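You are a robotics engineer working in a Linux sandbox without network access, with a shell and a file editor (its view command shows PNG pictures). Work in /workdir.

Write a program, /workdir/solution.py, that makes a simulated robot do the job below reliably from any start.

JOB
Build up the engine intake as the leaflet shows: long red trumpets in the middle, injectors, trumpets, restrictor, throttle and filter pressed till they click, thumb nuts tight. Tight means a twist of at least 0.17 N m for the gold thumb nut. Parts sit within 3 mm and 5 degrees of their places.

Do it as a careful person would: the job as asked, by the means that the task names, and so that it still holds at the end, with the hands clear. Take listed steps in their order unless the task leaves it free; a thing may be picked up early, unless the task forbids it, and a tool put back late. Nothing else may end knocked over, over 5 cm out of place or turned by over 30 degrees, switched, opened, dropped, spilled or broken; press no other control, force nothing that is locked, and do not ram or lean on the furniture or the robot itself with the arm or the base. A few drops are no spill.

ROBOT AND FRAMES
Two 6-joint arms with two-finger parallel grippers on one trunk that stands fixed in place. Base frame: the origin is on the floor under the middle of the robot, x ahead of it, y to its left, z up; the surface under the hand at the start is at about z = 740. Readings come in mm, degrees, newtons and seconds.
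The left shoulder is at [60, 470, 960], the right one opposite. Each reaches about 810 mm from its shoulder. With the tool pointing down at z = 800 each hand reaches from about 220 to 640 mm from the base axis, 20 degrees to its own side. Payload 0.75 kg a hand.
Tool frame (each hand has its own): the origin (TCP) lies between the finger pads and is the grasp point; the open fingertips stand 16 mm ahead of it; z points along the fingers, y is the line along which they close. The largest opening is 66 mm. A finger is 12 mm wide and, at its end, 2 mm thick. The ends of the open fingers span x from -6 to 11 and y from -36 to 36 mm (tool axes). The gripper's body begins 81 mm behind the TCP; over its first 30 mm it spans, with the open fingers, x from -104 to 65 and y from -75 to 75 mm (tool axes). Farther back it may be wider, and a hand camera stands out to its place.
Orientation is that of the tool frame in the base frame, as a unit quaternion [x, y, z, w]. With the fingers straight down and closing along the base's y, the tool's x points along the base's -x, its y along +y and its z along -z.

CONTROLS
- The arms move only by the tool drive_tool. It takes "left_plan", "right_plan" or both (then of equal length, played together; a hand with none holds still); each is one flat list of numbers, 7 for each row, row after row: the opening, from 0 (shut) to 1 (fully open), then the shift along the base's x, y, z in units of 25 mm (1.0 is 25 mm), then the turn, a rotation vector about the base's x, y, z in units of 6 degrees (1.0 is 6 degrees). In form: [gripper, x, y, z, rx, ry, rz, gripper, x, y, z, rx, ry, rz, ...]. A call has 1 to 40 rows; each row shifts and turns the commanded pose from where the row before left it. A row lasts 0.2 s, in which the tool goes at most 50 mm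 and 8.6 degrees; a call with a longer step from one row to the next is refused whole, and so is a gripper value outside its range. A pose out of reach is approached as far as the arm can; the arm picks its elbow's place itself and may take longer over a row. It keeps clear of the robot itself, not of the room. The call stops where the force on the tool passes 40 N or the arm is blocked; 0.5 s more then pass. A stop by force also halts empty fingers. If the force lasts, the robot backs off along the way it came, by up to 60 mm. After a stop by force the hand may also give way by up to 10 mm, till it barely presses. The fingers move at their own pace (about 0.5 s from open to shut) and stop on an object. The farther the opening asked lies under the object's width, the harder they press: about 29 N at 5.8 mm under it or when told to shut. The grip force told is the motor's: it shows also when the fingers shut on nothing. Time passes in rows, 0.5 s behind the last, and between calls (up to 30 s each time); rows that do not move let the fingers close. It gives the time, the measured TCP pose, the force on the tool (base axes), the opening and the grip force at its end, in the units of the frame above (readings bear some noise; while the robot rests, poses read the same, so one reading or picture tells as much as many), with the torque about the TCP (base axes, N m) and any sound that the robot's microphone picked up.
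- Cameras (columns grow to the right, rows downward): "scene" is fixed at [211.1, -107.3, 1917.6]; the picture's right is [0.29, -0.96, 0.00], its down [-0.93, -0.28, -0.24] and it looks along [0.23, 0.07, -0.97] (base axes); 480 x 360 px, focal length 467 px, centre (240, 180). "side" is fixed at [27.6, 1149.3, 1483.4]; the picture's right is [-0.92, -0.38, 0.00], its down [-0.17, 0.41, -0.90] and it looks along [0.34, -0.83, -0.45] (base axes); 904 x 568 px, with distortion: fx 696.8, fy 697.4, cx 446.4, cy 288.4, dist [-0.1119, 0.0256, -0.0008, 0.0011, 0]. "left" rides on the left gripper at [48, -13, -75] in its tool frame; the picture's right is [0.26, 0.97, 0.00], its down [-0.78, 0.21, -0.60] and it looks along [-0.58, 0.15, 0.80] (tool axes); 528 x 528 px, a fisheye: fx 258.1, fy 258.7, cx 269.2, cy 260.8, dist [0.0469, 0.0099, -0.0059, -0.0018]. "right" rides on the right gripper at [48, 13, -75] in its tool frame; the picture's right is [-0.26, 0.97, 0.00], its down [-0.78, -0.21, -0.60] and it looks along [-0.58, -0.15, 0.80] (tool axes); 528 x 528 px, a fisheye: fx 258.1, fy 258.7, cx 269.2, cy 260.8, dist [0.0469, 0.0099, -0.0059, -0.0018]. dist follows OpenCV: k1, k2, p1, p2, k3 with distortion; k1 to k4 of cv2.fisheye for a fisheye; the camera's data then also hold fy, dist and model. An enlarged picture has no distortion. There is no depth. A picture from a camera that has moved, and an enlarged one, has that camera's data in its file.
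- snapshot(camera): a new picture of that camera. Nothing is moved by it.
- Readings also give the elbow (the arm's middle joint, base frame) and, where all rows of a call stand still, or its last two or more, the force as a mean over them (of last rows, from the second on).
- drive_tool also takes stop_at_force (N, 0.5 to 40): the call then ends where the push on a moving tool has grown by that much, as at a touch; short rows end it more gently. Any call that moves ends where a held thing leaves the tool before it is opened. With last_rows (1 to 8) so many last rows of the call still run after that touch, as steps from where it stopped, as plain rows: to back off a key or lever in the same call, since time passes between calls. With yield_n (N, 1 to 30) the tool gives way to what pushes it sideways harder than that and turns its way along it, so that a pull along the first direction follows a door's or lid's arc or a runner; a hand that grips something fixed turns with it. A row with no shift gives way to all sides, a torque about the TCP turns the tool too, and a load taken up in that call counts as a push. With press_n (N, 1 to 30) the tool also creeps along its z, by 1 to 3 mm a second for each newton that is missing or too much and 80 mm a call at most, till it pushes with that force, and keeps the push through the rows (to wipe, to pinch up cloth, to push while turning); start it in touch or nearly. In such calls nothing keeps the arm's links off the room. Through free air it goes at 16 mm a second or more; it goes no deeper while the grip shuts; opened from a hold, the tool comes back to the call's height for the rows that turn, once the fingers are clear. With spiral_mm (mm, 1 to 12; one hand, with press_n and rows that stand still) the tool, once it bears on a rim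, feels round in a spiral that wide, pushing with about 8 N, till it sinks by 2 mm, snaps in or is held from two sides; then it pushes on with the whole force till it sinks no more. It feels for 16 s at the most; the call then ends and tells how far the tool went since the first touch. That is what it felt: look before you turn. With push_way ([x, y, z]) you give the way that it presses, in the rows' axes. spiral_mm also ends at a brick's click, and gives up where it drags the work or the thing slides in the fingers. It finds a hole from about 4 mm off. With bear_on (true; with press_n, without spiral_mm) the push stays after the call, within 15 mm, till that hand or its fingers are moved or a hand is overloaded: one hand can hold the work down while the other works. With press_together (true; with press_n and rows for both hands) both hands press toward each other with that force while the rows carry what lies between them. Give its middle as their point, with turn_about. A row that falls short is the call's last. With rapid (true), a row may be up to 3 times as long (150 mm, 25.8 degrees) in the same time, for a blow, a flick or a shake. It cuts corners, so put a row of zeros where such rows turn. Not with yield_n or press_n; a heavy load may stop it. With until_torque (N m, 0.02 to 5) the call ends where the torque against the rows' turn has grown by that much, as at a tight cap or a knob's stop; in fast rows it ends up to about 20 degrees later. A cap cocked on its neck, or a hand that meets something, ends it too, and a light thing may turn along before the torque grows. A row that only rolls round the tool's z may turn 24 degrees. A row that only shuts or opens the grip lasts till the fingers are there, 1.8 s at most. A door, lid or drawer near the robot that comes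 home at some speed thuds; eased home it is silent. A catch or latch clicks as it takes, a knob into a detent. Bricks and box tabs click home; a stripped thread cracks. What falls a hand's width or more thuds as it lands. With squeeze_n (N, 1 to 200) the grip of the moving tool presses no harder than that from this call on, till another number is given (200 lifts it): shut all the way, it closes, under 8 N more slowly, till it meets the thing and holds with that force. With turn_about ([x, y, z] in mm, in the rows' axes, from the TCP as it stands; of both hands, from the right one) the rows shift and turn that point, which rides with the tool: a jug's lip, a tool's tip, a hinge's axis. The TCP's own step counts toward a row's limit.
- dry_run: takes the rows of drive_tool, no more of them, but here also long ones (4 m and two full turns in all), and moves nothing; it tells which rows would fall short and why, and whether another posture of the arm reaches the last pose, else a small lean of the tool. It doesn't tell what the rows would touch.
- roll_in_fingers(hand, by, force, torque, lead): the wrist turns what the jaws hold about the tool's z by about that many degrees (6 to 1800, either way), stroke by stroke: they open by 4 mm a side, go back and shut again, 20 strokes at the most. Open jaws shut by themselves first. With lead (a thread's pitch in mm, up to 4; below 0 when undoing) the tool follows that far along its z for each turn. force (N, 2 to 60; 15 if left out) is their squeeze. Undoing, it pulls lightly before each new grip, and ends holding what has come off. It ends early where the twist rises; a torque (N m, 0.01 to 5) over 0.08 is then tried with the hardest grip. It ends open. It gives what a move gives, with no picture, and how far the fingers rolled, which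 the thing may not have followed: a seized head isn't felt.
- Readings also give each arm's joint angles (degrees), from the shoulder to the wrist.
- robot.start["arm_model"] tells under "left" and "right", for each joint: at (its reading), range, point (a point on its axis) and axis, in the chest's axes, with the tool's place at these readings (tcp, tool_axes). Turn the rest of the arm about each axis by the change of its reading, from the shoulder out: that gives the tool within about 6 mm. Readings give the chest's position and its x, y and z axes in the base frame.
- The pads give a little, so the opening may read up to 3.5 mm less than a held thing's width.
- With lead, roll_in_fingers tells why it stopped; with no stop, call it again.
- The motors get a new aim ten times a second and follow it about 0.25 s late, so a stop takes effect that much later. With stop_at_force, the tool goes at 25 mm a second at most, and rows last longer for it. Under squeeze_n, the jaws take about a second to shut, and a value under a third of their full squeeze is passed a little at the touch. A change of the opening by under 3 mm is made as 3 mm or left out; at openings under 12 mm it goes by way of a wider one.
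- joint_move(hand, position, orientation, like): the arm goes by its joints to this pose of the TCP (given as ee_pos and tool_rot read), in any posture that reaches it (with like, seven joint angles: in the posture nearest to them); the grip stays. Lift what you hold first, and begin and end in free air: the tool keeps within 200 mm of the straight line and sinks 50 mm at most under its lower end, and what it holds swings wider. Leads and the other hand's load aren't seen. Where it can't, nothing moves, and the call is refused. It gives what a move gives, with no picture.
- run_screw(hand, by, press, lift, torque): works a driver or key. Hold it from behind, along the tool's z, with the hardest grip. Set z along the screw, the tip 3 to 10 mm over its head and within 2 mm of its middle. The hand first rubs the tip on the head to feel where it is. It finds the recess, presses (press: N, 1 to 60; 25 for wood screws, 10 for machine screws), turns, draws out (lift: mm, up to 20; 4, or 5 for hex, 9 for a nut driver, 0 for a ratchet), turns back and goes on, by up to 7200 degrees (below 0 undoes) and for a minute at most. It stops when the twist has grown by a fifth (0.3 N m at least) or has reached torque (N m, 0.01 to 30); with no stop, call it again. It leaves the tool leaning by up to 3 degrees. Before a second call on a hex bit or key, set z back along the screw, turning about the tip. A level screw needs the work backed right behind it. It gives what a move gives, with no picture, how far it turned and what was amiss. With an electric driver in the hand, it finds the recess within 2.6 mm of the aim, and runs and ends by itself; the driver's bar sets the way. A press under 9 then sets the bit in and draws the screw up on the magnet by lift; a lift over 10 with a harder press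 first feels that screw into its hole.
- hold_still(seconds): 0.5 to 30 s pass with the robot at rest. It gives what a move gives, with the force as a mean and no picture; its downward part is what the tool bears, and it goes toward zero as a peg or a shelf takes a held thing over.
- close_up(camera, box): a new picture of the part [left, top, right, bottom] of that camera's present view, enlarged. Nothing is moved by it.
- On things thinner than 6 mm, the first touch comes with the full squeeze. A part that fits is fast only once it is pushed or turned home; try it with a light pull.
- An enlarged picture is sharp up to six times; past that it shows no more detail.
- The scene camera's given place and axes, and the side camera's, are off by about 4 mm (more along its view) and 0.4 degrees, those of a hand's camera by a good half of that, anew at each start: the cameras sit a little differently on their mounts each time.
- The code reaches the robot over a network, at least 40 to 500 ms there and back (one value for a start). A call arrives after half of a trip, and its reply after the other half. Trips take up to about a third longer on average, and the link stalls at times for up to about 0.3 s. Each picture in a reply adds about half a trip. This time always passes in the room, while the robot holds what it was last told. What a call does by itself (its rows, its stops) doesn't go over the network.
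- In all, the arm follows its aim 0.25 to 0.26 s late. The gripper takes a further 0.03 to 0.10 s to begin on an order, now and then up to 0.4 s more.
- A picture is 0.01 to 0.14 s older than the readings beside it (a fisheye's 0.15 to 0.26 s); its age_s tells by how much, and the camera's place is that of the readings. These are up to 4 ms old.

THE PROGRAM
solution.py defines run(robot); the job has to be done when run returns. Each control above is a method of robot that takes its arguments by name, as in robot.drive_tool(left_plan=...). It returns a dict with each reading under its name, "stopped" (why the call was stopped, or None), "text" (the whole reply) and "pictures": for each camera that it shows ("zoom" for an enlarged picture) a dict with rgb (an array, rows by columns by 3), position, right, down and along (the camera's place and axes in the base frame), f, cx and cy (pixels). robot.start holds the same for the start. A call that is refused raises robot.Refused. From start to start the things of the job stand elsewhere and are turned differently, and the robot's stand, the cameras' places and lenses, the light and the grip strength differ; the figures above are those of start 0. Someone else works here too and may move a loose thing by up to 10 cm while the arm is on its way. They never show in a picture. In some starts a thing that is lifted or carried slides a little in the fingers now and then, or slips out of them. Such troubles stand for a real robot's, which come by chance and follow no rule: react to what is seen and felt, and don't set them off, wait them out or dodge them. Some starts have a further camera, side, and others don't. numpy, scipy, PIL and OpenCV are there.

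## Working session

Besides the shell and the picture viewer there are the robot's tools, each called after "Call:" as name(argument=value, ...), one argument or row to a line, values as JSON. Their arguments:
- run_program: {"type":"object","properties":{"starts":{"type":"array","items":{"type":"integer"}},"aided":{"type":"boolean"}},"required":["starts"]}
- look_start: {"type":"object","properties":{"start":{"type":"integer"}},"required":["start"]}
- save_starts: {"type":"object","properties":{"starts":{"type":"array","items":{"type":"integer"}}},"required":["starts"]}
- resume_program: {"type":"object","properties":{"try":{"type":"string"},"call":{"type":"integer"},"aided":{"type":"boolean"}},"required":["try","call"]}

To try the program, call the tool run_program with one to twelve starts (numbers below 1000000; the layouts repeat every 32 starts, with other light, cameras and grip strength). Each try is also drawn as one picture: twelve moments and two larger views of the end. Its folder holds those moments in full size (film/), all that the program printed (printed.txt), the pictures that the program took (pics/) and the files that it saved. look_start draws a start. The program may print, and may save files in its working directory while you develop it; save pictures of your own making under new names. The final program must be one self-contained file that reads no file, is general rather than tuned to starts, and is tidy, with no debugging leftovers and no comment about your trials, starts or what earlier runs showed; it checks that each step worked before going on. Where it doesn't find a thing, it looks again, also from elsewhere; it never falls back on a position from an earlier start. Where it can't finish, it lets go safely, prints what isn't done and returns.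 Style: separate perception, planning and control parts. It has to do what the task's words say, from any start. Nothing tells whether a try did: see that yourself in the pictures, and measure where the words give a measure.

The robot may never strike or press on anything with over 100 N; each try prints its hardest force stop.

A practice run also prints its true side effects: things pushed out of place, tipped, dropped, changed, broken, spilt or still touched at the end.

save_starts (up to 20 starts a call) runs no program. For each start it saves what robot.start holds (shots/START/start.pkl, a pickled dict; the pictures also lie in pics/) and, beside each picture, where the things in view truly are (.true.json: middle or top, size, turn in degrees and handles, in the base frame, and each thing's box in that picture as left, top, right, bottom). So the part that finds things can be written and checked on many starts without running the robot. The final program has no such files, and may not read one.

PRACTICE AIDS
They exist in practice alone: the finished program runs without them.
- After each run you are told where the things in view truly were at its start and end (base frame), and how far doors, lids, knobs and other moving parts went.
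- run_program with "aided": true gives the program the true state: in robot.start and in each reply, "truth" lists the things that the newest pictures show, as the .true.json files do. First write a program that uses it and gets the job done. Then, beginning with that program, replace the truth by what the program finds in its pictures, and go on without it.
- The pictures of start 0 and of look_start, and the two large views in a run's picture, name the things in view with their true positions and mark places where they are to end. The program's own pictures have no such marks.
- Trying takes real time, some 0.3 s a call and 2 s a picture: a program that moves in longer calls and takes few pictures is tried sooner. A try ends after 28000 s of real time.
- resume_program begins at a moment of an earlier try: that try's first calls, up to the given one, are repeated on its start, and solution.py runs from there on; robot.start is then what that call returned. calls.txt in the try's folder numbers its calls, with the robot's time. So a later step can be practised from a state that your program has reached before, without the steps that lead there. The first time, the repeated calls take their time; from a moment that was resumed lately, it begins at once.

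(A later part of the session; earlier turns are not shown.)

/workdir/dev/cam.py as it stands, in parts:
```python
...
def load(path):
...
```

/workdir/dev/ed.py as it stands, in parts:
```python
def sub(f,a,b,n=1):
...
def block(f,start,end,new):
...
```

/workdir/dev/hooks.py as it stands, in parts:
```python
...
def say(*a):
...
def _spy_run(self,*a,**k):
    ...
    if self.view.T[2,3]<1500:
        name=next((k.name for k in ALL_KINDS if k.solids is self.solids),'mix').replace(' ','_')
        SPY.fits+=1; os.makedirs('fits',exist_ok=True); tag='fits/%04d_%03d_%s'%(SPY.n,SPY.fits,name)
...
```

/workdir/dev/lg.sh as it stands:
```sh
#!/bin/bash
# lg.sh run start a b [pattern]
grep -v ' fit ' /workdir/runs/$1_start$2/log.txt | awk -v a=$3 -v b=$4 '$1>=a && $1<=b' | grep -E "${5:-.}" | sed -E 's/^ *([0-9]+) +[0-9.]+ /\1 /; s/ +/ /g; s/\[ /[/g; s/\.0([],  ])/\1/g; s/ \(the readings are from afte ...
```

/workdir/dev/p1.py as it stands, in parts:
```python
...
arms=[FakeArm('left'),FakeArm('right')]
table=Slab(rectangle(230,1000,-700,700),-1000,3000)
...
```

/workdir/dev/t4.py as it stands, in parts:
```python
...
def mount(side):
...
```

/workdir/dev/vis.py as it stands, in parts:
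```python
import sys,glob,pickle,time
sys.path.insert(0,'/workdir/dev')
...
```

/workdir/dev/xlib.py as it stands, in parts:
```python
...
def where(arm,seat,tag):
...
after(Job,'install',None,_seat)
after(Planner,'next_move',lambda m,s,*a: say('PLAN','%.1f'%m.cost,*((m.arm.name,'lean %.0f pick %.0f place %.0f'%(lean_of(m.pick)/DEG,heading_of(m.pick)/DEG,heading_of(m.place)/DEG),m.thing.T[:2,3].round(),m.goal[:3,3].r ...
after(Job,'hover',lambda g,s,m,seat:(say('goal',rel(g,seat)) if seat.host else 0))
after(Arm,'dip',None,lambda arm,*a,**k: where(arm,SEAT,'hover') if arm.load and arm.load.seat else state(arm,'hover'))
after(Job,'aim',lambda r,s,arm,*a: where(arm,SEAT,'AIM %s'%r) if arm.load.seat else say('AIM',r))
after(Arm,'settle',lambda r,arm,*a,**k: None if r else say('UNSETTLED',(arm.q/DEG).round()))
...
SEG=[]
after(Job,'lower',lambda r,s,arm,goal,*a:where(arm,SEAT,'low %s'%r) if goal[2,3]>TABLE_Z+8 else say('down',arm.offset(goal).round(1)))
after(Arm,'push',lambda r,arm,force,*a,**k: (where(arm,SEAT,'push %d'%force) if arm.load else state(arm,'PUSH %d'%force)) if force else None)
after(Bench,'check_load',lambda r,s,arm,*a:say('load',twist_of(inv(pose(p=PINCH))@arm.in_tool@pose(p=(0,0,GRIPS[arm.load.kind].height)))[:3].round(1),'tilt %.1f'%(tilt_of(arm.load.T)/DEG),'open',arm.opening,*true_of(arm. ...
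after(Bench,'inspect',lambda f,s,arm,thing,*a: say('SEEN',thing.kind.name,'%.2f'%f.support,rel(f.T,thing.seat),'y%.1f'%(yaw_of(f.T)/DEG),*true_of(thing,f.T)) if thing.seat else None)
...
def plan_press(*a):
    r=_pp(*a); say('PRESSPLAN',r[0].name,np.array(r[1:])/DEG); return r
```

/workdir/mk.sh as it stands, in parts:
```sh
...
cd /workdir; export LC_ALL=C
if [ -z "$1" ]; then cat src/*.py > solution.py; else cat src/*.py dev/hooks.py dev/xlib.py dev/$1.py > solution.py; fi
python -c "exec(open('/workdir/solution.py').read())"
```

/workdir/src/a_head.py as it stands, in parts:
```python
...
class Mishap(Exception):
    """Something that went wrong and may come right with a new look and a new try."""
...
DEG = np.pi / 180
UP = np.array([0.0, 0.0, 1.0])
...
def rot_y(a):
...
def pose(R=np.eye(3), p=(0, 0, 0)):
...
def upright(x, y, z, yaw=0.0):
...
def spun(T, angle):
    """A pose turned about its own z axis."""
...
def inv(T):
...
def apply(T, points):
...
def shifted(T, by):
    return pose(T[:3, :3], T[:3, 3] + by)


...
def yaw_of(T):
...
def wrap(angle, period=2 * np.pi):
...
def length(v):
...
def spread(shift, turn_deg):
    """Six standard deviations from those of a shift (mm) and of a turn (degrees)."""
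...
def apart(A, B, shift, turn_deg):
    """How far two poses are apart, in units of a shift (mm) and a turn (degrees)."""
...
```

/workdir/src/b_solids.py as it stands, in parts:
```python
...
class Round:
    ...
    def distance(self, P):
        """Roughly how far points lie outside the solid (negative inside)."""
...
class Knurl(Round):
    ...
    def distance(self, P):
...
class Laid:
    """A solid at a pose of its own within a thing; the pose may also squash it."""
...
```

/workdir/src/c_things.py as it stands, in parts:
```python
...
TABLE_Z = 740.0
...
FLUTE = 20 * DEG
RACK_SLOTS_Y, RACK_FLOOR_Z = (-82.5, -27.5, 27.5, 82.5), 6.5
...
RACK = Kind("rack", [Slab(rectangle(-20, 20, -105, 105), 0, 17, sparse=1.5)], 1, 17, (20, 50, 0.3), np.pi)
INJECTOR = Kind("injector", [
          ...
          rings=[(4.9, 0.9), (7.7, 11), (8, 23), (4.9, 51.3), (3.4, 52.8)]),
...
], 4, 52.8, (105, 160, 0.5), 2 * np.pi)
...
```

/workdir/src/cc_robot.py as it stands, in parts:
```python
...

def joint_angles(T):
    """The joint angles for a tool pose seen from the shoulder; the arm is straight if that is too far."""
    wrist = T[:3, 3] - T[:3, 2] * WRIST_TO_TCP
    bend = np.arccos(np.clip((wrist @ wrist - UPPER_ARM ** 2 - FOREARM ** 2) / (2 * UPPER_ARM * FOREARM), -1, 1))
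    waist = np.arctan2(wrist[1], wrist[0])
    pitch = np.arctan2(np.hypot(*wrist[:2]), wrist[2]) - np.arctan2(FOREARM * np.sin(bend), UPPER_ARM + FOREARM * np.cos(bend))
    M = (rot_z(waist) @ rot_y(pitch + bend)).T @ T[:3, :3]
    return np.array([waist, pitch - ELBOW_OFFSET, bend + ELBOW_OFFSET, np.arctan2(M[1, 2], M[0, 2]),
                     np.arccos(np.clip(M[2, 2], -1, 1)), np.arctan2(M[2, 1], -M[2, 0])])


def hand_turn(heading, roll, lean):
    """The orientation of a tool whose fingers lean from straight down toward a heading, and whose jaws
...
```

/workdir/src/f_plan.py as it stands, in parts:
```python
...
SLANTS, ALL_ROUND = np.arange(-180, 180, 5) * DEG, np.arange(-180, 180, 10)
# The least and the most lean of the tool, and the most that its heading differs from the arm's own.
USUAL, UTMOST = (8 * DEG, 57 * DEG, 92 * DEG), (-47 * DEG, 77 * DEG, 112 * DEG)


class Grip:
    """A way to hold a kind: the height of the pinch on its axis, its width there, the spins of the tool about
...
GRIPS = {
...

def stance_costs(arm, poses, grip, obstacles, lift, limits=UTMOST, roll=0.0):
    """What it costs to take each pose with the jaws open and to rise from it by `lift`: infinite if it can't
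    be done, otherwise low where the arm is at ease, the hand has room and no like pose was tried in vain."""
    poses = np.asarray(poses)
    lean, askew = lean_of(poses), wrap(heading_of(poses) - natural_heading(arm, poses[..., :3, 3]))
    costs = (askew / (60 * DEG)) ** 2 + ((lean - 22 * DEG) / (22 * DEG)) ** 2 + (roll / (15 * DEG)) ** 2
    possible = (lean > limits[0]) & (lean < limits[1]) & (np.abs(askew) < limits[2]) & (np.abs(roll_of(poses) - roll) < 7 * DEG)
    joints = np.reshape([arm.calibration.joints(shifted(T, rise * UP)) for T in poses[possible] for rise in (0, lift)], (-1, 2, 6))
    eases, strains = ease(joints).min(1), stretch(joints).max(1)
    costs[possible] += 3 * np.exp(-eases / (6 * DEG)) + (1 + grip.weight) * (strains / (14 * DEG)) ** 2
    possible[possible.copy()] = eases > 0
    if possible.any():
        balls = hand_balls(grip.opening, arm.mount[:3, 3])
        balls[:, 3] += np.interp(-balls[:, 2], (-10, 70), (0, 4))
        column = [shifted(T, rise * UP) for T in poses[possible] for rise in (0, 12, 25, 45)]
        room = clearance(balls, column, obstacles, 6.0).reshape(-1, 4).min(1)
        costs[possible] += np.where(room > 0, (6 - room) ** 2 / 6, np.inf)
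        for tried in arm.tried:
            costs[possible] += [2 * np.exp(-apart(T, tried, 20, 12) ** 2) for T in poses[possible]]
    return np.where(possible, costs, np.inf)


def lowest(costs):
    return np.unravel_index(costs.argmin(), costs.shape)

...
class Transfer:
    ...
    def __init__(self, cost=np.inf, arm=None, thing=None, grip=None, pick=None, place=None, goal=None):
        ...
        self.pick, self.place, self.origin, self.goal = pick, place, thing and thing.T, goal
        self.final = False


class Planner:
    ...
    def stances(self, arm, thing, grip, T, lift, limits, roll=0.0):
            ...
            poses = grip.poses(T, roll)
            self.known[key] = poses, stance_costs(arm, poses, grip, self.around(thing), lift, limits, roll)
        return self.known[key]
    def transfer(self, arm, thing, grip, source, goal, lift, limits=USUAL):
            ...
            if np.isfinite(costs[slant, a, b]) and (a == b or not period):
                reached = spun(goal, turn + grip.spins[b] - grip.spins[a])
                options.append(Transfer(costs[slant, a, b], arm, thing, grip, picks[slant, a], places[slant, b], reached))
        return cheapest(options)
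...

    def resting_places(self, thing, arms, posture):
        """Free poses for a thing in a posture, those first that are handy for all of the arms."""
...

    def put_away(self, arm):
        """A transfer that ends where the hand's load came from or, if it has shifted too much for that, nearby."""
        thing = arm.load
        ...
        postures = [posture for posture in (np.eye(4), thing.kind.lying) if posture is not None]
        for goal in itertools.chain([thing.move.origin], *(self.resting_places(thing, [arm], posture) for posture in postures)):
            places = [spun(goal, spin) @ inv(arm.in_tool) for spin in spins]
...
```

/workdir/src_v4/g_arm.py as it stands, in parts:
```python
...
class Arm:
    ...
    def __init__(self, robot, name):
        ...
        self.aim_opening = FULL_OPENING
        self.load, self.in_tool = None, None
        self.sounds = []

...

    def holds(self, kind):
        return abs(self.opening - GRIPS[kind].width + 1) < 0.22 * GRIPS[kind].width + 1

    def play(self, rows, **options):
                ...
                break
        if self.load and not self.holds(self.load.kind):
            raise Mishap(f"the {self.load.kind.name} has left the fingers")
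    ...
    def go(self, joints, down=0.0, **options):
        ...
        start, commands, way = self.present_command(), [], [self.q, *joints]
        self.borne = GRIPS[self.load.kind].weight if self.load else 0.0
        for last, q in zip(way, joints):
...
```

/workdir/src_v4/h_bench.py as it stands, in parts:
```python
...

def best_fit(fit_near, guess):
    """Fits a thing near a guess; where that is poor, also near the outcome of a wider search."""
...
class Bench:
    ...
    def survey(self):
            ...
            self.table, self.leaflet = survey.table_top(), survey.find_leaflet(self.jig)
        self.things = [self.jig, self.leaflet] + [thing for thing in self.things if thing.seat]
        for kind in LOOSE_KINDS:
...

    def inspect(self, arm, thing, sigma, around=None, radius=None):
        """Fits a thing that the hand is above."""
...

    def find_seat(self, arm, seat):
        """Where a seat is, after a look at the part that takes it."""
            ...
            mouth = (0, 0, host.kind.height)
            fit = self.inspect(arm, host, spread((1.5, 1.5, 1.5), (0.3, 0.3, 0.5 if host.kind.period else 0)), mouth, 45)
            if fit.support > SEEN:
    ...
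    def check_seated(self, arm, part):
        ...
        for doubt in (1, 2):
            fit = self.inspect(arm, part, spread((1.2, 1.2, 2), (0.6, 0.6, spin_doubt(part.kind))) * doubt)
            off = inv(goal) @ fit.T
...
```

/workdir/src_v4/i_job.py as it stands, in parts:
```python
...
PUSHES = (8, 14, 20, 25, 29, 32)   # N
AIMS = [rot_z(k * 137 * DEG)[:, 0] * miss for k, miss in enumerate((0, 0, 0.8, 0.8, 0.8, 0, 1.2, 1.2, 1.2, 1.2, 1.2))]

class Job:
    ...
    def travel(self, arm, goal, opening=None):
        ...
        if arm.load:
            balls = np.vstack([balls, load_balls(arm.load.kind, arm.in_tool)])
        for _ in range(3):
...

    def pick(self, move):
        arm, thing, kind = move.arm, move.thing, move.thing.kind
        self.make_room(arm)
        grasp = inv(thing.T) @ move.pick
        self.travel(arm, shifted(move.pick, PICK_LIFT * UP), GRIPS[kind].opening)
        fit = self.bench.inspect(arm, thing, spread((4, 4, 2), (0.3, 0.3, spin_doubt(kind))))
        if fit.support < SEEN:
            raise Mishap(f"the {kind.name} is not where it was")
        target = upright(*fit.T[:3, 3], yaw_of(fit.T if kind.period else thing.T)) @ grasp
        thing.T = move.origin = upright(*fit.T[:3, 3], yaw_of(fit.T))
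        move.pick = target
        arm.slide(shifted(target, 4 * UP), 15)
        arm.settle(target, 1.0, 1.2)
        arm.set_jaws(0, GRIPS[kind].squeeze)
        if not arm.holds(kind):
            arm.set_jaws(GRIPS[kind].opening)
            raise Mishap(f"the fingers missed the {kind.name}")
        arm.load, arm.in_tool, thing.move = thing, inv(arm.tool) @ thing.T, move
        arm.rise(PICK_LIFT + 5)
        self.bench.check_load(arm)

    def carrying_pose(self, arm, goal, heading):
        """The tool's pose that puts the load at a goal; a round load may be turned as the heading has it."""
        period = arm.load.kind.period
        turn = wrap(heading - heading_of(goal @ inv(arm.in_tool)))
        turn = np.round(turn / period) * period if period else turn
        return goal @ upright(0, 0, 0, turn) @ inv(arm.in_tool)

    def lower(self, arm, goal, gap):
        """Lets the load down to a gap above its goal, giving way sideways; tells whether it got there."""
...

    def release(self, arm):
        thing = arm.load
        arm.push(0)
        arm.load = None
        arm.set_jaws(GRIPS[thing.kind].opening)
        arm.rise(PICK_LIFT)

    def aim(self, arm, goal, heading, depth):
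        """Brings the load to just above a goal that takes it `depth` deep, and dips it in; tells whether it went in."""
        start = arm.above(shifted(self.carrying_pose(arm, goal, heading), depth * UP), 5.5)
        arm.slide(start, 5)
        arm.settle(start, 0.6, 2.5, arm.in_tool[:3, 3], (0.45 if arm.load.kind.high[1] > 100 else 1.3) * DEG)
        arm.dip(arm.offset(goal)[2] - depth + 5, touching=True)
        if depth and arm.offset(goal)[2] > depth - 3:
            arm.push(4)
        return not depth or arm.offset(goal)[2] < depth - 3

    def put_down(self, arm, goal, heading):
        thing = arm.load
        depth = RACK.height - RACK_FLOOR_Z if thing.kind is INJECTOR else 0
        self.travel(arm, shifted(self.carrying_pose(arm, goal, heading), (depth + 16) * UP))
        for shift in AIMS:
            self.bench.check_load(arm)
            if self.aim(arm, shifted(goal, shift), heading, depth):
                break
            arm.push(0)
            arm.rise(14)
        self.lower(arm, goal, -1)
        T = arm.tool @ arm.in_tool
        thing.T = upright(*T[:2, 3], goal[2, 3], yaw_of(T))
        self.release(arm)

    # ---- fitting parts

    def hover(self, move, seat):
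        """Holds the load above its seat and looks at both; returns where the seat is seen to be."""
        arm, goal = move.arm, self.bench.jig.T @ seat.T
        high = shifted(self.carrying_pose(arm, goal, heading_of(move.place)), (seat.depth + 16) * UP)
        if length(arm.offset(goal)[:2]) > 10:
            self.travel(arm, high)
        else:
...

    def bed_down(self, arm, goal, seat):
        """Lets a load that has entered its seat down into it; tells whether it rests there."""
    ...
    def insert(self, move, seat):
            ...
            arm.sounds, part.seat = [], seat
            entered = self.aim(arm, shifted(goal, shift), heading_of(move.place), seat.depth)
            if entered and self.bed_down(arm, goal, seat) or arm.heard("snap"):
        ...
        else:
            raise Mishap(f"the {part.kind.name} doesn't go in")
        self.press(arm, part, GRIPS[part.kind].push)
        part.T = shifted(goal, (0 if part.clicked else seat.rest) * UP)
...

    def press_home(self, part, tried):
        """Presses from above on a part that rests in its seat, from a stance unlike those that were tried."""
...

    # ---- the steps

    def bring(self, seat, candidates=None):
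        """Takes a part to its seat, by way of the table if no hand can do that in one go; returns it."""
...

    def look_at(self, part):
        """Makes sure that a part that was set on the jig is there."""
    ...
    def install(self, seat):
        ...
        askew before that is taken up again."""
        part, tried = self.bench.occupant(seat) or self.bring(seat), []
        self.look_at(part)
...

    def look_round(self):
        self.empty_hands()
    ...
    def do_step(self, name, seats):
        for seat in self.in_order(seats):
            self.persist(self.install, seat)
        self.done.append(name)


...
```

```bash
cd /workdir && kill -- -$(cat /tmp/bash_jobs.1000/ecac0af500e4/pid); cat > tmp/e.py <<'EOF'
import sys; sys.path.insert(0,'dev')
from ed import *
block('cc_robot.py','def joint_angles(','def hand_turn','''def joint_angles(T):
    """The joint angles for a tool pose, or a row of them, seen from the shoulder; the arm is straight if that is too far."""
    x, y, z = (T[..., :3, 3] - T[..., :3, 2] * WRIST_TO_TCP).T
    bend = np.arccos(np.clip((x * x + y * y + z * z - UPPER_ARM ** 2 - FOREARM ** 2) / (2 * UPPER_ARM * FOREARM), -1, 1))
    waist = np.arctan2(y, x)
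    pitch = np.arctan2(np.hypot(x, y), z) - np.arctan2(FOREARM * np.sin(bend), UPPER_ARM + FOREARM * np.cos(bend))
    M = Rotation.from_euler("ZY", np.stack([waist, pitch + bend], -1)).inv().as_matrix() @ T[..., :3, :3]
    return np.stack([waist, pitch - ELBOW_OFFSET, bend + ELBOW_OFFSET, np.arctan2(M[..., 1, 2], M[..., 0, 2]),
                     np.arccos(np.clip(M[..., 2, 2], -1, 1)), np.arctan2(M[..., 2, 1], -M[..., 2, 0])], -1)


''')
sub('a_head.py','''    return pose(T[:3, :3], T[:3, 3] + by)
''','''    return T + pose(p=by) - np.eye(4)
''')
block('f_plan.py','# The least and the most lean','class Grip','''# The least and the most lean of the tool, and the most that its heading differs from the arm's own.
USUAL, UTMOST = (8 * DEG, 57 * DEG, 92 * DEG), (-62 * DEG, 77 * DEG, 165 * DEG)


''')
block('f_plan.py','    poses = np.asarray(poses)\n    lean, askew','def lowest','''    poses = np.asarray(poses)
    lean, roll = lean_of(poses), np.abs(roll_of(poses))
    askew = np.abs(wrap(heading_of(poses) - natural_heading(arm, poses[..., :3, 3])))
    costs = (askew / (60 * DEG)) ** 2 + ((lean - 22 * DEG) / (22 * DEG)) ** 2 + (roll / (15 * DEG)) ** 2
    possible = (lean > limits[0]) & (lean < limits[1]) & (askew < limits[2]) & (roll < 42 * DEG)
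    if possible.any():
        joints = np.array([arm.calibration.joints(shifted(poses[possible], rise * UP)) for rise in (0, lift)])
        eases, strains = ease(joints).min(0), stretch(joints).max(0)
        costs[possible] += 3 * np.exp(-eases / (6 * DEG)) + (1 + grip.weight) * (strains / (14 * DEG)) ** 2
        possible[possible.copy()] = eases > 0
    if possible.any():
        balls = hand_balls(grip.opening, arm.mount[:3, 3])
        balls[:, 3] += np.interp(-balls[:, 2], (-10, 70), (0, 4))
        room = np.min([clearance(balls, shifted(poses[possible], rise * UP), obstacles, 6.0) for rise in (0, 12, 25, 45)], 0)
        costs[possible] += np.where(room > 0, (6 - room) ** 2 / 6, np.inf)
        for tried in arm.tried:
            costs[possible] += [2 * np.exp(-apart(T, tried, 20, 12) ** 2) for T in poses[possible]]
    return np.where(possible, costs, np.inf)


''')
sub('f_plan.py','lift, limits=UTMOST, roll=0.0):','lift, limits=UTMOST):')
sub('f_plan.py','self.around(thing), lift, limits, roll)','self.around(thing), lift, limits)')
sub('f_plan.py','''                reached = spun(goal, turn + grip.spins[b] - grip.spins[a])
''','''                reached = spun(goal, turn + grip.spins[b] - grip.spins[a]) if thing.kind.period else goal
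''')
block('f_plan.py','    def resting_places(','    def put_away','''    def free_spots(self, thing, posture):
        """The poses on the table at which a thing has room in a posture, and what their lack of room costs."""
        kind, spots = thing.kind, []
        period = kind.period if posture[2, 2] > 0.7 else 2 * np.pi
        for yaw in np.arange(0, period or 0.1, 15 * DEG if period == np.pi else 45 * DEG):
            poses = np.array([upright(x, y, TABLE_Z, yaw) @ posture for x in range(260, 560, 30) for y in range(-390, 391, 30)])
            points = skin(kind) @ poses[0, :3, :3].T + poses[:, None, :3, 3]
            room = np.min([body.distance(points, 70.0).min(1) for body in self.around(thing)], 0)
            within = np.minimum(-self.table.distance(points).max(1), 60)
            costs = (np.maximum(45 - room, 0) / 20) ** 2 + (70 - room) / 50 + ((60 - within) / 30) ** 2
            spots += [spot for spot, r, w in zip(zip(poses, costs), room, within) if r > 14 and w > 15]
        return spots

    def resting_places(self, thing, arms, posture):
        """Various free poses for a thing in a posture, those first that are handy for all of the arms."""
        if thing.kind is INJECTOR and posture[2, 2] > 0.7:
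            return self.free_slots(thing)
        key, chosen = (thing, arms, posture.tobytes()), []
        if key not in self.known:
            unhandy = lambda T: sum(((length(T[:2, 3] - arm.shoulder[:2]) - 480) / 140) ** 4 for arm in arms)
            for T, _ in sorted(self.free_spots(thing, posture), key=lambda spot: spot[1] + unhandy(spot[0])):
                if len(chosen) < 24 and all(apart(T, other, 55, 10) > 1 for other in chosen):
                    chosen.append(T)
            self.known[key] = chosen
        return self.known[key]

    def way(self, thing, source, postures, goal, lift, limits):
        """The first leg of the best way to the goal on which a thing is set down in each of the postures in
        turn. It bears the cost of the whole way."""
        main, options = GRIPS[thing.kind], []
        if not postures:
            return cheapest(self.transfer(arm, thing, main, source, goal, lift) for arm in self.arms)
        grips = [main] + SPARE_GRIPS.get(thing.kind, []) * (limits is UTMOST)
        last = min(self.arms, key=lambda arm: self.stances(arm, thing, main, goal, lift, USUAL)[1].min())
        for arm, grip in itertools.product(self.arms, grips):
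            if self.stances(arm, thing, grip, source, PICK_LIFT, limits, grip.roll)[1].min() < cheapest(options).cost - RELAY_COST:
                places = self.resting_places(thing, (arm, last if len(postures) == 1 else arm), postures[0])
                legs = (self.transfer(arm, thing, grip, source, T, PICK_LIFT, limits) for T in places)
                legs = (leg.then(self.way(thing, leg.goal, postures[1:], goal, lift, limits)) for leg in legs if leg.arm)
                options += itertools.islice((leg for leg in legs if np.isfinite(leg.cost)), 4 - len(postures))
        return cheapest(options)

    def next_move(self, candidates, goal, lift):
        """The cheapest transfer that brings one of the candidates to the goal, or on its way there."""
        standing, lying = np.eye(4), candidates[0].kind.lying
        ways = lambda postures, limits: [self.way(thing, thing.T, postures, goal, lift, limits) for thing in candidates]
        best = cheapest(ways([], USUAL))
        if best.cost > RELAY_COST + 3:
            best = cheapest([best] + ways([standing], USUAL))
        for postures in ([standing], [standing, standing], [lying, standing]):
            if best.arm is None and postures[0] is not None:
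                best = cheapest(ways(postures, UTMOST))
        return best

''')
sub('f_plan.py','''        self.final = False
''','''        self.final = True

    def then(self, rest):
        """Makes this the first leg of a longer way."""
        self.cost, self.final = self.cost + RELAY_COST + rest.cost, False
        return self
''')
sub('f_plan.py','self.resting_places(thing, [arm], posture)','self.resting_places(thing, (arm,), posture)')
EOF
python tmp/e.py; cd dev; sed -i 's/^import sys,glob,pickle,time/import sys,glob,pickle,time,os; os.environ["OMP_NUM_THREADS"]="1"/' vis.py;  timeout 100 python p1.py 0 4 12; timeout 450 python p5.py 1 l 4 & timeout 450 python p5.py 2 f 2 > ../tmp/f.txt; wait; cat ../tmp/f.txt
```

```text
0 [561. -35.] inje: R45/3 R45/4 L45/3 R45/4 | rail: L50/7 L40/3 | fuel: R25/2 | nuts: R25/1 L25/1 | trum: R50/9 R40/2 R25/2 R25/1 | plen: L55/7 | nuts: R35/3 L35/2 | rest: R35/2 | thro: R40/3 | air : R45/3 3s
4 [557. -38.] inje: R45/4 L40/3 R45/4 R45/4 | rail: L50/7 L*25/20> L20/1 | fuel: R20/2 | nuts: R25/1 L20/1 | trum: R45/7 R35/2 R25/2 R20/1 | plen: L55/7 | nuts: L15/8> R20/1 L35/3 | rest: R35/1 | thro: R40/2 | air : R45/3 6s
12 [601.  15.] inje: R40/3 L45/4 R45/5 L45/4 | rail: L50/6 L25/1 | fuel: L35/6 | nuts: L40/3 L20/1 | trum: R15/7> L25/1 R20/9> L40/2 R45/4 R30/2 | plen: L50/6 | nuts: L15/10> R40/3 L35/3 | rest: R50/6 | thro: R30/12> L50/5 | air : R55/9 7s
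inject 7 [395. 175.] yaw 150 spin 39  FAIL 0s
inject 13 [410.  70.] yaw -82 spin -92  L*15/48> L*-25:65/34> L25/11> R40/4 11s
inject 10 [286. -37.] yaw 4 spin -53  FAIL 1s
inject 10 [316.  93.] yaw 90 spin -88  L*55:-35/26> R40/4 9s
pillar 5 [502. 296.] yaw -7   FAIL 1s
pillar 14 [528. 277.] yaw -46   L*15/25> L*-20:70/18> L15/0 42s
pillar 13 [682. 201.] yaw 157   L*-16:65/29> L25/1 9s
pillar 0 [692. 177.] yaw 73   FAIL 0s
thumb  8 [426. 244.] yaw 77   L*20/28> L*50:-40/19> L30/1 33s
thumb  7 [506. 290.] yaw -80   L20/34> L*50:-40/23> L20/0 25s
thumb  0 [311. 139.] yaw -37   L-35:55/18> R25/1 9s
thumb  14 [393. 249.] yaw -49   L10/27> L-35:55/19> L25/1 38s
short  13 [ 417. -375.] yaw 128   R-19:60/18> R30/1 2s
short  5 [ 389. -386.] yaw 90   R-24:55/18> L35/2 12s
short  7 [ 542. -367.] yaw 138   R-19:60/19> R30/1 3s
short  10 [ 363. -241.] yaw 117   R-19:60/15> R15/0 4s
long t 15 [ 314. -362.] yaw 6   R-23:60/16> L40/2 3s
long t 2 [ 464. -255.] yaw 109   R*-28:55/26> R45/5 3s
long t 10 [ 331. -376.] yaw -163   R*3/25> R48:-35/16> R25/1 13s
long t 3 [ 405. -198.] yaw -13   R*-28:55/16> R25/1 3s
restri 12 [ 616. -229.] yaw 67   R15/38> R-15:75/20> L45/4 33s
restri 9 [ 620. -288.] yaw 165   R*50:-40/19> R35/2 4s
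restri 10 [ 665. -266.] yaw 90   R*30/42> R60:-30/18> R35/2 10s
restri 3 [ 602. -192.] yaw 37   R*20/27> R-30:60/20> L30/1 22s
thrott 1 [ 613. -280.] yaw 48 spin 91  R25/31> R-40:50/23> R40/3 45s
thrott 9 [ 593. -364.] yaw 111 spin 88  R*20/29> R50:-40/20> R40/3 36s
thrott 6 [ 629. -189.] yaw -5 spin 38  R30/40> R*60:-30/22> L45/3 29s
thrott 10 [ 635. -309.] yaw -124 spin 59  R*60:-30/21> R35/2 5s
air fi 13 [ 481. -252.] yaw -33   R-19:75/20> L40/2 4s
air fi 2 [ 469. -320.] yaw -12   R-30:65/22> L45/3 3s
air fi 5 [ 492. -303.] yaw 29   R-20:75/29> L45/3 7s
air fi 9 [ 436. -384.] yaw 1   R-24:70/19> R40/2 3s
inject 13 [413.  32.] yaw -55 spin 65  L*45:-45/54> L*-35:55/28> R40/3 14s
inject 15 [426.   9.] yaw 120 spin -54  R*45:-45/52> R*45:-45/30> L35/6 21s
pillar 1 [531. 260.] yaw -109   FAIL 34s
pillar 2 [604. 224.] yaw 119   L-35:55/45> L*-20:70/18> R20/0 68s
thumb  9 [352. 132.] yaw 157   FAIL 60s
thumb  3 [373. 126.] yaw -98   L-45:45/48> L55:-35/20> L40/3 50s
short  12 [ 459. -249.] yaw 102   R*65:-36/37> R*59:-20/16> R30/1 19s
short  9 [ 460. -227.] yaw -159   R*65:-36/38> R-24:55/18> L25/1 23s
long t 3 [ 243. -221.] yaw -48   R*-40:57/34> R-23:60/17> L20/1 20s
long t 15 [ 569. -204.] yaw -41   R*-35:62/54> R*58:-25/18> L40/2 28s
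restri 7 [ 544. -177.] yaw -110   R*55:-35/34> R*60:-30/17> L35/1 43s
restri 8 [ 505. -189.] yaw 146   R*-30:60/41> R-20:70/18> L30/1 22s
thrott 10 [ 672. -377.] yaw 114 spin 107  R*65:-25/38> R55:-35/22> R35/2 24s
```

```bash
cd /workdir && cat > tmp/e.py <<'EOF'
import sys; sys.path.insert(0,'dev')
from ed import *
sub('g_arm.py','''        self.load, self.in_tool = None, None
        self.sounds = []''','''        self.load, self.grip, self.in_tool = None, None, None
        self.sounds, self.tried = [], []''')
sub('g_arm.py','''    def holds(self, kind):
        return abs(self.opening - GRIPS[kind].width + 1) < 0.22 * GRIPS[kind].width + 1''','''    def holds(self, grip):
        return abs(self.opening - grip.width + 1) < 0.22 * grip.width + 1''')
sub('g_arm.py','not self.holds(self.load.kind)','not self.holds(self.grip)')
sub('g_arm.py','GRIPS[self.load.kind].weight','self.grip.weight')

block('h_bench.py','    def inspect(','    def find_seat','''    def inspect(self, arm, thing, shift, tilt_deg, around=None, radius=None):
        """Fits a thing that the hand is above."""
        kind = thing.kind
        view, q = arm.look(apply(thing.T, around or kind.middle), radius or length(kind.high - kind.low) / 2 + 2.5 * shift)
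        hiders = [fingers(arm.calibration.tool(q), arm.opening)] + self.others(thing)
        fit = fit_resting(view, kind, thing.T, shift, tilt_deg, hiders)
        if kind is THROTTLE and fit.support < SURE:
            turned = fit_resting(view, kind, best_turn(view, Thing(kind, fit.T), hiders), shift, tilt_deg, hiders)
            return max(fit, turned, key=lambda found: found.support)
        return fit

    def check_loose(self, arm, thing):
        """Looks where a thing is that the hand is about to take."""
        fit = self.inspect(arm, thing, 4, 0.3)
        if fit.support < SEEN:
            raise Mishap(f"the {thing.kind.name} is not where it was")
        thing.T = fit.T

    def check_load(self, arm):
        """Looks how the load lies in the fingers."""
        kind = arm.load.kind

        def fit_near(guess, doubt):
            view, q = arm.look(apply(arm.tool @ guess, kind.middle), length(kind.high - kind.low) / 2 + 6 * doubt)
            tool = arm.calibration.tool(q)
            solids = squashed(kind, guess[1, :3], (arm.opening + 0.8) / arm.grip.width) if kind.soft else kind.solids
            fit = EdgeFitter(view, solids, tool @ guess, spread((2, 1, 2), (1.5, 3, spin_doubt(kind))) * doubt,
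                             pivot=tool @ pose(rot_y(np.arctan2(guess[0, 2], guess[2, 2])), PINCH),
                             hiders=[fingers(tool, arm.opening)] + self.others(arm.load)).run()
            return Fit(inv(tool) @ fit.T, fit.support)

        fit = best_fit(fit_near, arm.in_tool)
        if fit.support < SEEN:
            raise Mishap(f"the {kind.name} doesn't show in the fingers")
        arm.in_tool, arm.load.T = fit.T, arm.tool @ fit.T

''')
sub('h_bench.py','''self.inspect(arm, host, spread((1.5, 1.5, 1.5), (0.3, 0.3, 0.5 if host.kind.period else 0)), mouth, 45)''','self.inspect(arm, host, 1.5, 0.3, mouth, 45)')
sub('h_bench.py','''self.inspect(arm, part, spread((1.2, 1.2, 2), (0.6, 0.6, spin_doubt(part.kind))) * doubt)''','self.inspect(arm, part, 1.2 * doubt, 0.6 * doubt)')
sub('h_bench.py','''def best_fit(''','''def squashed(kind, across, share):
    """The solids of a kind, narrowed in one direction to a share of their width."""
    return [Laid(solid, pose(np.eye(3) - max(1 - share, 0) * np.outer(across, across))) for solid in kind.solids]


def fit_resting(view, kind, guess, shift, tilt_deg, hiders):
    """Fits a thing that stands or lies within about `shift` of a guess."""
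    axis, spin = guess[:3, 2], spin_doubt(kind) * min(shift / 1.2, 2) ** (kind.high[1] < 100)
    turns = (tilt_deg, tilt_deg, spin) if abs(axis[2]) > 0.7 else (spin, 1.5, 1.5 * shift)
    pivot = upright(*apply(guess, kind.middle), np.arctan2(axis[1], axis[0]))
    return EdgeFitter(view, kind.solids, guess, spread((shift, shift, 2), turns), pivot, hiders).run()


def best_fit(''')
sub('h_bench.py','''axis, spin = guess[:3, 2], spin_doubt(kind) * min(shift / 1.2, 2) ** (kind.high[1] < 100)''','axis, spin = guess[:3, 2], spin_doubt(kind)')
sub('h_bench.py','self.things = [self.jig, self.leaflet] + [','self.things = [self.jig, self.leaflet, Thing(STAND, upright(0, 0, TABLE_Z))] + [')

sub('i_job.py','''            balls = np.vstack([balls, load_balls(arm.load.kind, arm.in_tool)])''','''            balls = np.vstack([balls, np.pad(apply(arm.in_tool, skin(arm.load.kind)), ((0, 0), (0, 1)))])''')
block('i_job.py','    def pick(','    def lower(','''    def pick(self, move):
        """Takes a thing up, unless a close look shows that the plan for it no longer holds; tells whether it did."""
        arm, thing, grip = move.arm, move.thing, move.grip
        self.make_room(arm)
        self.travel(arm, shifted(move.pick, PICK_LIFT * UP), grip.opening)
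        self.bench.check_loose(arm, thing)
        seen = thing.T if thing.kind.period else spun(thing.T, -yaw_of(inv(move.origin) @ thing.T))
        if apart(move.origin, seen, 8, 10) > 1:
            return False
        move.pick, move.origin = seen @ inv(move.origin) @ move.pick, seen
        arm.tried.append(move.pick)
        arm.slide(shifted(move.pick, 4 * UP), 15)
        arm.settle(move.pick, 1.0, 1.2)
        arm.set_jaws(0, grip.squeeze)
        if not arm.holds(grip):
            arm.set_jaws(grip.opening)
            raise Mishap(f"the fingers missed the {thing.kind.name}")
        arm.load, arm.grip, arm.in_tool, thing.move = thing, grip, lined_up(inv(arm.tool) @ thing.T), move
        arm.rise(PICK_LIFT + 5)
        self.bench.check_load(arm)
        return True

    def carrying_pose(self, arm, goal, planned):
        """The tool's pose that puts the load at a goal, as near to a planned pose as the load's symmetry allows."""
        period, turn = arm.load.kind.period, yaw_of(inv(goal) @ planned @ arm.in_tool)
        return spun(goal, np.round(turn / period) * period if period else turn) @ inv(arm.in_tool)

''')
block('i_job.py','    def release(','    def bed_down','''    def release(self, arm):
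        arm.load = None
        arm.push(0)
        arm.set_jaws(arm.grip.opening)
        arm.rise(PICK_LIFT)

    def aim(self, arm, goal, planned, depth):
        """Brings the load to just above a goal that takes it `depth` deep, and dips it in; tells whether it went in."""
        start = arm.above(shifted(self.carrying_pose(arm, goal, planned), depth * UP), 5.5)
        arm.slide(start, 5)
        arm.settle(start, 0.6, 2.5, arm.in_tool[:3, 3], (0.45 if arm.load.kind.high[1] > 100 else 1.3) * DEG)
        arm.dip(arm.offset(goal)[2] - depth + 5, touching=True)
        if depth and arm.offset(goal)[2] > depth - 3:
            arm.push(4)
        return not depth or arm.offset(goal)[2] < depth - 3

    def put_down(self, arm, goal, planned):
        """Sets the load on the table, or an injector into the rack."""
        thing = arm.load
        depth = RACK.height - RACK_FLOOR_Z if thing.kind is INJECTOR and goal[2, 2] > 0.7 else 0
        self.travel(arm, shifted(self.carrying_pose(arm, goal, planned), (depth + 16) * UP))
        for shift in AIMS:
            self.bench.check_load(arm)
            if self.aim(arm, shifted(goal, shift), planned, depth):
                break
            arm.push(0)
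            arm.rise(14)
        self.lower(arm, goal, -6)
        thing.T = shifted(goal, arm.offset(goal) * (1, 1, 0))
        self.release(arm)

    # ---- fitting parts

    def hover(self, move, seat):
        """Holds the load above its seat and looks at both; returns where the seat is seen to be."""
        arm, goal = move.arm, self.bench.jig.T @ seat.T
        high = shifted(self.carrying_pose(arm, goal, move.place), (seat.depth + 16) * UP)
        if length(arm.offset(goal)[:2]) > 10:
            self.travel(arm, high)
        else:
            arm.slide(high, 8)
        self.bench.check_load(arm)
        self.bench.sight_jig(arm, 2, 0.7)
        goal = self.bench.find_seat(arm, seat)
        T = self.carrying_pose(arm, goal, move.place)
        if abs(lean_of(T) - lean_of(move.place)) > 4 * DEG and not has_room(arm, T, self.bench.others(arm.load)):
            raise Mishap(f"the {arm.load.kind.name} lies askew in the fingers")
        return goal

''')
sub('i_job.py','''            entered = self.aim(arm, shifted(goal, shift), heading_of(move.place), seat.depth)''','''            entered = self.aim(arm, shifted(goal, shift), move.place, seat.depth)''')
sub('i_job.py','''            raise Mishap(f"the {part.kind.name} doesn't go in")
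        self.press(arm, part, GRIPS[part.kind].push)''','''            arm.tried.append(move.place)
            raise Mishap(f"the {part.kind.name} doesn't go in")
        self.press(arm, part, arm.grip.push)''')
block('i_job.py','    def press_home(','    # ---- the steps','''    def press_home(self, part, most):
        """Presses from above on a part that rests in its seat, with up to `most` (N)."""
        press = PRESSES[part.kind]
        arm, T = plan_press(self.arms, part, self.bench.others(part))
        arm.tried.append(T)
        self.make_room(arm)
        self.travel(arm, shifted(T, 35 * UP), press.opening)
        self.bench.check_seated(arm, part)
        point = apply(part.T, (0, 0, press.height))
        start = arm.above(shifted(T, point - apply(T, TIP)), 5.5)
        arm.slide(shifted(start, 2 * UP), 8)
        arm.settle(start, 0.6, 2.0, TIP)
        arm.sounds = []
        arm.set_jaws(press.width)
        arm.dip(apply(arm.tool, TIP)[2] - point[2] + 3, touching=True)
        self.press(arm, part, most)
        arm.push(0)
        arm.set_jaws(press.opening)
        arm.rise(PICK_LIFT)
        self.bench.check_seated(arm, part)

    def stroke(self, arm, nut, lean, first, last):
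        """Turns a nut by one stroke. Tells whether the fingers were felt to slide round it: they then ride over
        its flutes or work their way off it, which ends the stroke."""
        grip, point = GRIPS[NUT], apply(nut.T, (0, 0, 10.5))
        T = hand_pose(point, first, lean)
        if arm.tool[2, 3] > T[2, 3] + 8:
            arm.slide(shifted(T, 3 * UP), 8)
        arm.settle(T, 1.5, 1.2)
        arm.set_jaws(0)
        start, openings, worked_off = apply(arm.tool, PINCH), [arm.opening], False
        for heading in np.linspace(first, last, max(3, int(np.ceil((first - last) / (33 * DEG)))) + 1)[1:]:
            if arm.holds(grip) and not worked_off:
                arm.swing(point - 0.3 * UP, lean, heading, down=3, touching=True)
                openings.append(arm.opening)
                worked_off = length((apply(arm.tool, PINCH) - start)[:2]) > 5
        arm.push(0)
        arm.set_jaws(grip.opening)
        arm.swing(point + 3 * UP, lean, first)
        return worked_off or np.ptp(openings) > 0.55

    def screw_down(self, nut):
        """Turns a nut till it is down and its flutes show that it withstands the hardest grip, which slides
        round it only at about twice the twist that is asked for. The higher it seems to stand, the more
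        strokes it has to withstand."""
        arm, lean, first, last = plan_strokes(self.arms, nut.T, self.bench.others(nut))
        self.make_room(arm)
        self.travel(arm, hand_pose(apply(nut.T, (0, 0, 35)), first, lean), GRIPS[NUT].opening)
        self.bench.check_seated(arm, nut)
        withstood = 0
        for _ in range(int(12 * 2 * np.pi / (first - last))):
            before, slid = yaw_of(nut.T), self.stroke(arm, nut, lean, first, last)
            rise, turn = self.bench.check_seated(arm, nut), abs(wrap(yaw_of(nut.T) - before, FLUTE))
            withstood = 0 if turn > 5 * DEG else withstood + (slid and turn < 3.5 * DEG)
            if withstood >= max(3, 2 * rise) and rise < 3.5:
                arm.rise(PICK_LIFT)
                return
        raise Mishap("a nut didn't get tight")

''')
block('i_job.py','    def bring(','    def look_at','''    def planner(self):
        return Planner(self.arms, self.bench.things, self.bench.table)

    def bring(self, seat, candidates=None):
        """Takes a part to its seat, by way of the table if no hand can do that in one go; returns it."""
        candidates = candidates or self.bench.loose(seat.kind)
        if not candidates:
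            raise Mishap(f"no {seat.kind.name} was found")
        for _ in range(7):
            move = self.planner().next_move(candidates, self.bench.jig.T @ seat.T, seat.depth + 12)
            if move.arm is None:
                break
            if not self.pick(move):
                continue
            if move.final:
                self.insert(move, seat)
                return move.thing
            self.put_down(move.arm, move.goal, move.place)
        raise Mishap(f"no hand can bring the {seat.kind.name} to its place")

''')
block('i_job.py','        part, tried = self.bench.occupant','    def look_round','''        part = self.bench.occupant(seat) or self.bring(seat)
        self.look_at(part)
        if part.kind is NUT:
            self.screw_down(part)
        for most in PRESS_LIMITS if part.kind in PRESSES else ():
            if not part.clicked and self.askew(part) > 3 * DEG:
                part.seat = None
                part = self.bring(seat, [part])
                self.look_at(part)
            if not part.clicked:
                self.press_home(part, most)
        if part.kind in PRESSES and not part.clicked:
            raise Mishap(f"the {part.kind.name} didn't click")

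    def empty_hands(self):
        """Puts away what the hands still hold, and takes them out of the way."""
        for arm in self.arms:
            thing = arm.load
            if thing and thing.seat is None and arm.holds(arm.grip):
                self.put_down(arm, *self.planner().put_away(arm))
            elif thing:
                if thing.seat:
                    thing.T = shifted(self.bench.jig.T @ thing.seat.T, thing.seat.rest * UP)
                self.release(arm)
        self.park(*self.arms)

''')
sub('i_job.py','''        for seat in self.in_order(seats):
            self.persist''','''        for seat in self.in_order(seats):
            for arm in self.arms:
                arm.tried = []
            self.persist''')
sub('i_job.py','''AIMS = [''','''PRESS_LIMITS = (25, 25, 32, 32, 32, 32, 32)
AIMS = [''')
sub('f_plan.py','''    def put_away(self, arm):
        """A transfer that ends where the hand's load came from or, if it has shifted too much for that, nearby."""''','''    def put_away(self, arm):
        """A pose for the hand's load and one for the tool: where it came from or, if it has shifted too much for that, elsewhere."""''')
s=open('dev/xlib.py').read()
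s=s.replace("GRIPS[arm.load.kind].height","arm.grip.height")
s=s.replace("say('PRESSPLAN',r[0].name,np.array(r[1:])/DEG)","say('PRESSPLAN',r[0].name,round(heading_of(r[1])/DEG),round(lean_of(r[1])/DEG))")
s=s.replace("'lean %.0f pick %.0f place %.0f'%(lean_of(m.pick)/DEG,heading_of(m.pick)/DEG,heading_of(m.place)/DEG)","'lean %.0f pick %.0f place %.0f l%.0f r%.0f h%.0f %s'%(lean_of(m.pick)/DEG,heading_of(m.pick)/DEG,heading_of(m.place)/DEG,lean_of(m.place)/DEG,roll_of(m.pick)/DEG,m.grip.height,'final' if m.final else 'relay')")
s=s.replace("if goal[2,3]>TABLE_Z+8 else","if arm.load.seat else")
open('dev/xlib.py','w').write(s)
s=open('dev/hooks.py').read()
s=s.replace("""if k.solids is self.solids),'mix')""","""if k.solids is self.solids or k.solids[0] is getattr(self.solids[0],'solid',self.solids[0])),'mix')""")
open('dev/hooks.py','w').write(s)
EOF
python tmp/e.py; ./mk.sh x8; grep -n "load_balls\|GRIPS\[\|hand_pose(.*TIP" src/*.py; grep -h "left the fingers" -B12 runs/02[57]_*/log.txt | grep -E "=====|MISHAP|PLAN"; cat dev/x12.py
```

```text
src/f_plan.py:232:        main, options = GRIPS[thing.kind], []
src/f_plan.py:336:    grip, options = GRIPS[NUT], []
src/i_job.py:205:        grip, point = GRIPS[NUT], apply(nut.T, (0, 0, 10.5))
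src/i_job.py:228:        self.travel(arm, hand_pose(apply(nut.T, (0, 0, 35)), first, lean), GRIPS[NUT].opening)
src/i_job.py:267:            self.travel(arm, above, GRIPS[part.kind].opening)
1598 2847.0 ===== throttle [  0.   0. 173.]
1598 2847.0 PLAN 2.1 right lean 40 pick 48 place 60 [ 612. -296.] [507.  23. 913.]
1608 2864.1 MISHAP the throttle has left the fingers
 962 1524.9 ===== plenum cover [ 0.   0.  55.9]
 962 1524.9 PLAN 3.8 left lean 40 pick 70 place -50 [449. 384.] [565.  10. 796.]
 969 1540.8 MISHAP the plenum cover has left the fingers
def main(robot):
    job=Job(robot); job.look_round()
    pickle.dump([(t.kind.name,t.T) for t in job.bench.things if t.kind is not INJECTOR],open('lay.pkl','wb'))
    pickle.dump(job.bench.table.outline,open('table.pkl','wb'))
    v=job.bench.scene_view(); keep(v,'plan')
```

```bash
cd /workdir && cat > dev/sl.py <<'EOF'
import sys,re,glob,numpy as np
for f in sorted(sum((glob.glob('/workdir/runs/%s_start*/log.txt'%r) for r in sys.argv[1:]),[])):
    kind='';prev=None
    for l in open(f):
        w=l.split()
        if len(w)<3: continue
        if w[2]=='=====': kind=w[3]+w[4][:4]
        if w[2]=='PLAN': prev=None; n=0
        if w[2]=='load':
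            v=np.array([float(x) for x in re.findall(r'-?[\d.]+',l.split('[')[1].split(']')[0])]); n+=1
            if np.linalg.norm(v-(0 if prev is None else prev))>3.5: print(f.split('/')[-2],w[0],kind,'look',n,prev,v,l.split(']')[1][:22])
            prev=v
        if 'left the' in l: print(f.split('/')[-2],l.strip())
EOF
python dev/sl.py 025 027
```

```text
025_start0 871 longtrum look 3 [-0.2  1.3 -0.9] [-0.2  1.7 -5.9]  tilt 5.9 open 47.7 T 
025_start0 987 plenumcove look 2 [-0.   1.  -1.1] [6.1 0.8 3.3]  tilt 0.9 open 45.0 T 
025_start0 2184 airfilt look 1 None [ 2.   0.4 12.3]  tilt 3.6 open 41.9

025_start0 2187 airfilt look 2 [ 2.   0.4 12.3] [-0.7  1.7 -1.2]  tilt 2.3 open 46.8

025_start1 48 injector[ look 1 None [6.8 0.8 8.9]  tilt 5.5 open 14.9 T 
025_start1 241 thumbnut look 1 None [2.1 0.5 3. ]  tilt 1.2 open 20.5 T 
025_start1 834 longtrum look 1 None [3.5 0.6 0.4]  tilt 0.5 open 50.8 T 
025_start1 918 shorttrum look 1 None [ 1.8 -0.5 -5.8]  tilt 10.9 open 47.2 T
025_start1 1215 1945.1   !  {} row 6 (right hand): the held thing left the tool; CMD=MEAS []
025_start1 1621 airfilt look 1 None [ 1.5 -0.1 12.9]  tilt 3.8 open 41.9

025_start1 1623 airfilt look 2 [ 1.5 -0.1 12.9] [ 2.3 -1.3  9. ]  tilt 1.7 open 46.9

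025_start2 835 1752.5   !  {} row 5 (left hand): the held thing left the tool; CMD=MEAS []
025_start3 1478 2644.9   !  {} row 5 (left hand): the held thing left the tool; CMD=MEAS []
025_start3 1608 2864.1   !  {} row 6 (right hand): the held thing left the tool; CMD=MEAS []
025_start3 1608 2864.1 MISHAP the throttle has left the fingers
025_start5 1689 airfilt look 1 None [ 2.3 -0.  14.4]  tilt 3.9 open 40.6

025_start5 1692 airfilt look 2 [ 2.3 -0.  14.4] [-0.2  1.4 -0. ]  tilt 3.6 open 46.8

025_start6 759 1223.8   !  {} row 6 (left hand): the held thing left the tool; CMD=MEAS []
025_start6 969 1540.8   !  {} row 6 (left hand): the held thing left the tool; CMD=MEAS []
025_start6 969 1540.8 MISHAP the plenum cover has left the fingers
025_start6 1881 airfilt look 1 None [ 3.2 -0.6 16. ]  tilt 4.1 open 40.6

025_start6 1884 airfilt look 2 [ 3.2 -0.6 16. ] [0.8 0.8 0.2]  tilt 3.8 open 46.8

027_start10 1558 throttle[ look 1 None [2.  0.6 3.1]  tilt 1.2 open 34.3

027_start10 1603 airfilt look 1 None [3.4 0.2 6.3]  tilt 7.7 open 44.9

027_start10 1607 airfilt look 2 [3.4 0.2 6.3] [-0.3  0.9 -0.6]  tilt 5.8 open 48.0

027_start2 1648 airfilt look 1 None [1.6 0.3 7.5]  tilt 3.0 open 44.5

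027_start2 1650 airfilt look 2 [1.6 0.3 7.5] [-0.8  1.   0.8]  tilt 3.4 open 48.0

027_start3 151 pillar[-78 look 1 None [5.  1.6 7.3]  tilt 0.9 open 15.6 T 
027_start3 473  868.5   !  {} row 1 (right hand): the held thing left the tool; CMD=MEAS []
027_start3 1547 airfilt look 1 None [ 0.6 -0.   7.1]  tilt 0.9 open 44.7

027_start3 1549 airfilt look 2 [ 0.6 -0.   7.1] [ 0.   0.8 -0.2]  tilt 0.9 open 47.8

027_start7 1590 airfilt look 1 None [ 2.6 -0.  10.3]  tilt 3.3 open 44.1

027_start8 1465 airfilt look 1 None [0.3 0.9 6. ]  tilt 0.8 open 45.1

027_start8 1467 airfilt look 2 [0.3 0.9 6. ] [0.1 1.4 0.2]  tilt 0.2 open 47.6

027_start9 1673 airfilt look 1 None [1.3 0.1 5.1]  tilt 1.0 open 45.5

027_start9 1675 airfilt look 2 [1.3 0.1 5.1] [ 0.7  0.6 -0.2]  tilt 0.6 open 47.8
```

```bash
cd /workdir && ls runs/025_start3/fits/*throttle*.jpg | awk '{printf "%s ",substr($0,22,8)}'; echo; dev/lg.sh 025 3 1598 1680 | head -40
```

```text
1600_218 1623_219 1629_220 1631_221 1643_224 1648_225 1677_226 1704_227 1730_228 1756_229 
1598 CHECKPOINT restrictor
1598 ===== throttle [0. 0. 173.]
1598 PLAN 2.1 right lean 40 pick 48 place 60 [612. -296.] [507. 23. 913.]
1608 ! {} row 6 (right hand): the held thing left the tool; CMD=MEAS []
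1608 MISHAP the throttle has left the fingers
1621 SURVEY {'injec': 0, 'fuel ': 0, 'rack': 1, 'plenu': 0, 'short': 0, 'long ': 0, 'restr': 0, 'thumb': 0, 'air f': 1, 'throt': 1, 'pilla': 0}
1621 ===== throttle [0. 0. 173.]
1621 PLAN 6.3 right lean 50 pick -14 place 90 [634. -197.] [507. 23. 913.]
1629 load [-1.2 0.7 0.5] tilt 0.4 open 45.0
1631 load [-1.1 0.7 0.5] tilt 0.2 open 45.0
1633 SEEN restrictor 0.79 [-0.7 0.2 1.3 0. 0.2 -0. ]
1633 goal [-0.7 0.4 1.3 -0. -0. 0. ]
1639 hover off [-0.4 0.5 15.6 -1. 0.2 0. ] F [-16. -11. -2.] open 45.0
1640 AIM True off [-0.3 0.6 4.4 -0.5 1. -0.1] F [-5. -3. 1.] open 45.0
1641 low True off [-0.2 1.2 1. 0.1 0.5 -0.8] F [-5. -3. 5.] open 45.0
1642 push 5 off [-0.3 1.2 0.9 0.2 0.5 -0.8] F [3. 0. 13.] open 45.0
1643 load [-1.1 0.7 0.6] tilt 0.2 open 45.0
1644 push 8 off [-0.2 1.3 0.9 0.1 0.1 -0.8] F [3. 2. 16.] open 45.0
1648 SEEN throttle 0.49 [0. 0.6 1.5 0.1 -0.1 -1. ]
1655 hover r pinch [0.3 -0.3 227.7] h 90 l 50 F [9. 6. -2.] Mz 0.02 open 28.1
1657 PUSH 8 r pinch [-1.6 2. 221.5] h 89 l 50 F [-5. -2. 12.] Mz -0.21 open 28.1
1658 PUSH 14 r pinch [-2.1 1.8 221. ] h 89 l 50 F [5. 3. 20.] Mz 0.13 open 28.1
1659 PUSH 20 r pinch [-3.5 0.6 217.5] h 90 l 49 F [-8. -6. 21.] Mz -0.36 open 27.6
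1660 PUSH 25 r pinch [-4.1 -0. 216.8] h 92 l 49 F [13. 9. 34.] Mz 0.03 open 27.6
1661 PUSH 29 r pinch [-4.9 -0.9 215.8] h 94 l 49 F [10. 6. 38.] Mz 0.01 open 28.1
1662 PUSH 32 r pinch [-5.5 -1.7 214.9] h 96 l 48 F [-1. -1. 37.] Mz -0.28 open 28.3
1665 MISHAP the throttle didn't click
1675 SURVEY {'injec': 0, 'fuel ': 0, 'rack': 1, 'plenu': 0, 'short': 0, 'long ': 0, 'restr': 0, 'thumb': 0, 'air f': 1, 'throt': 0, 'pilla': 0}
1675 ===== throttle [0. 0. 173.]
1677 SEEN throttle 0.38 [-0.1 -0. 0.2 0. -0. -2.2]
```

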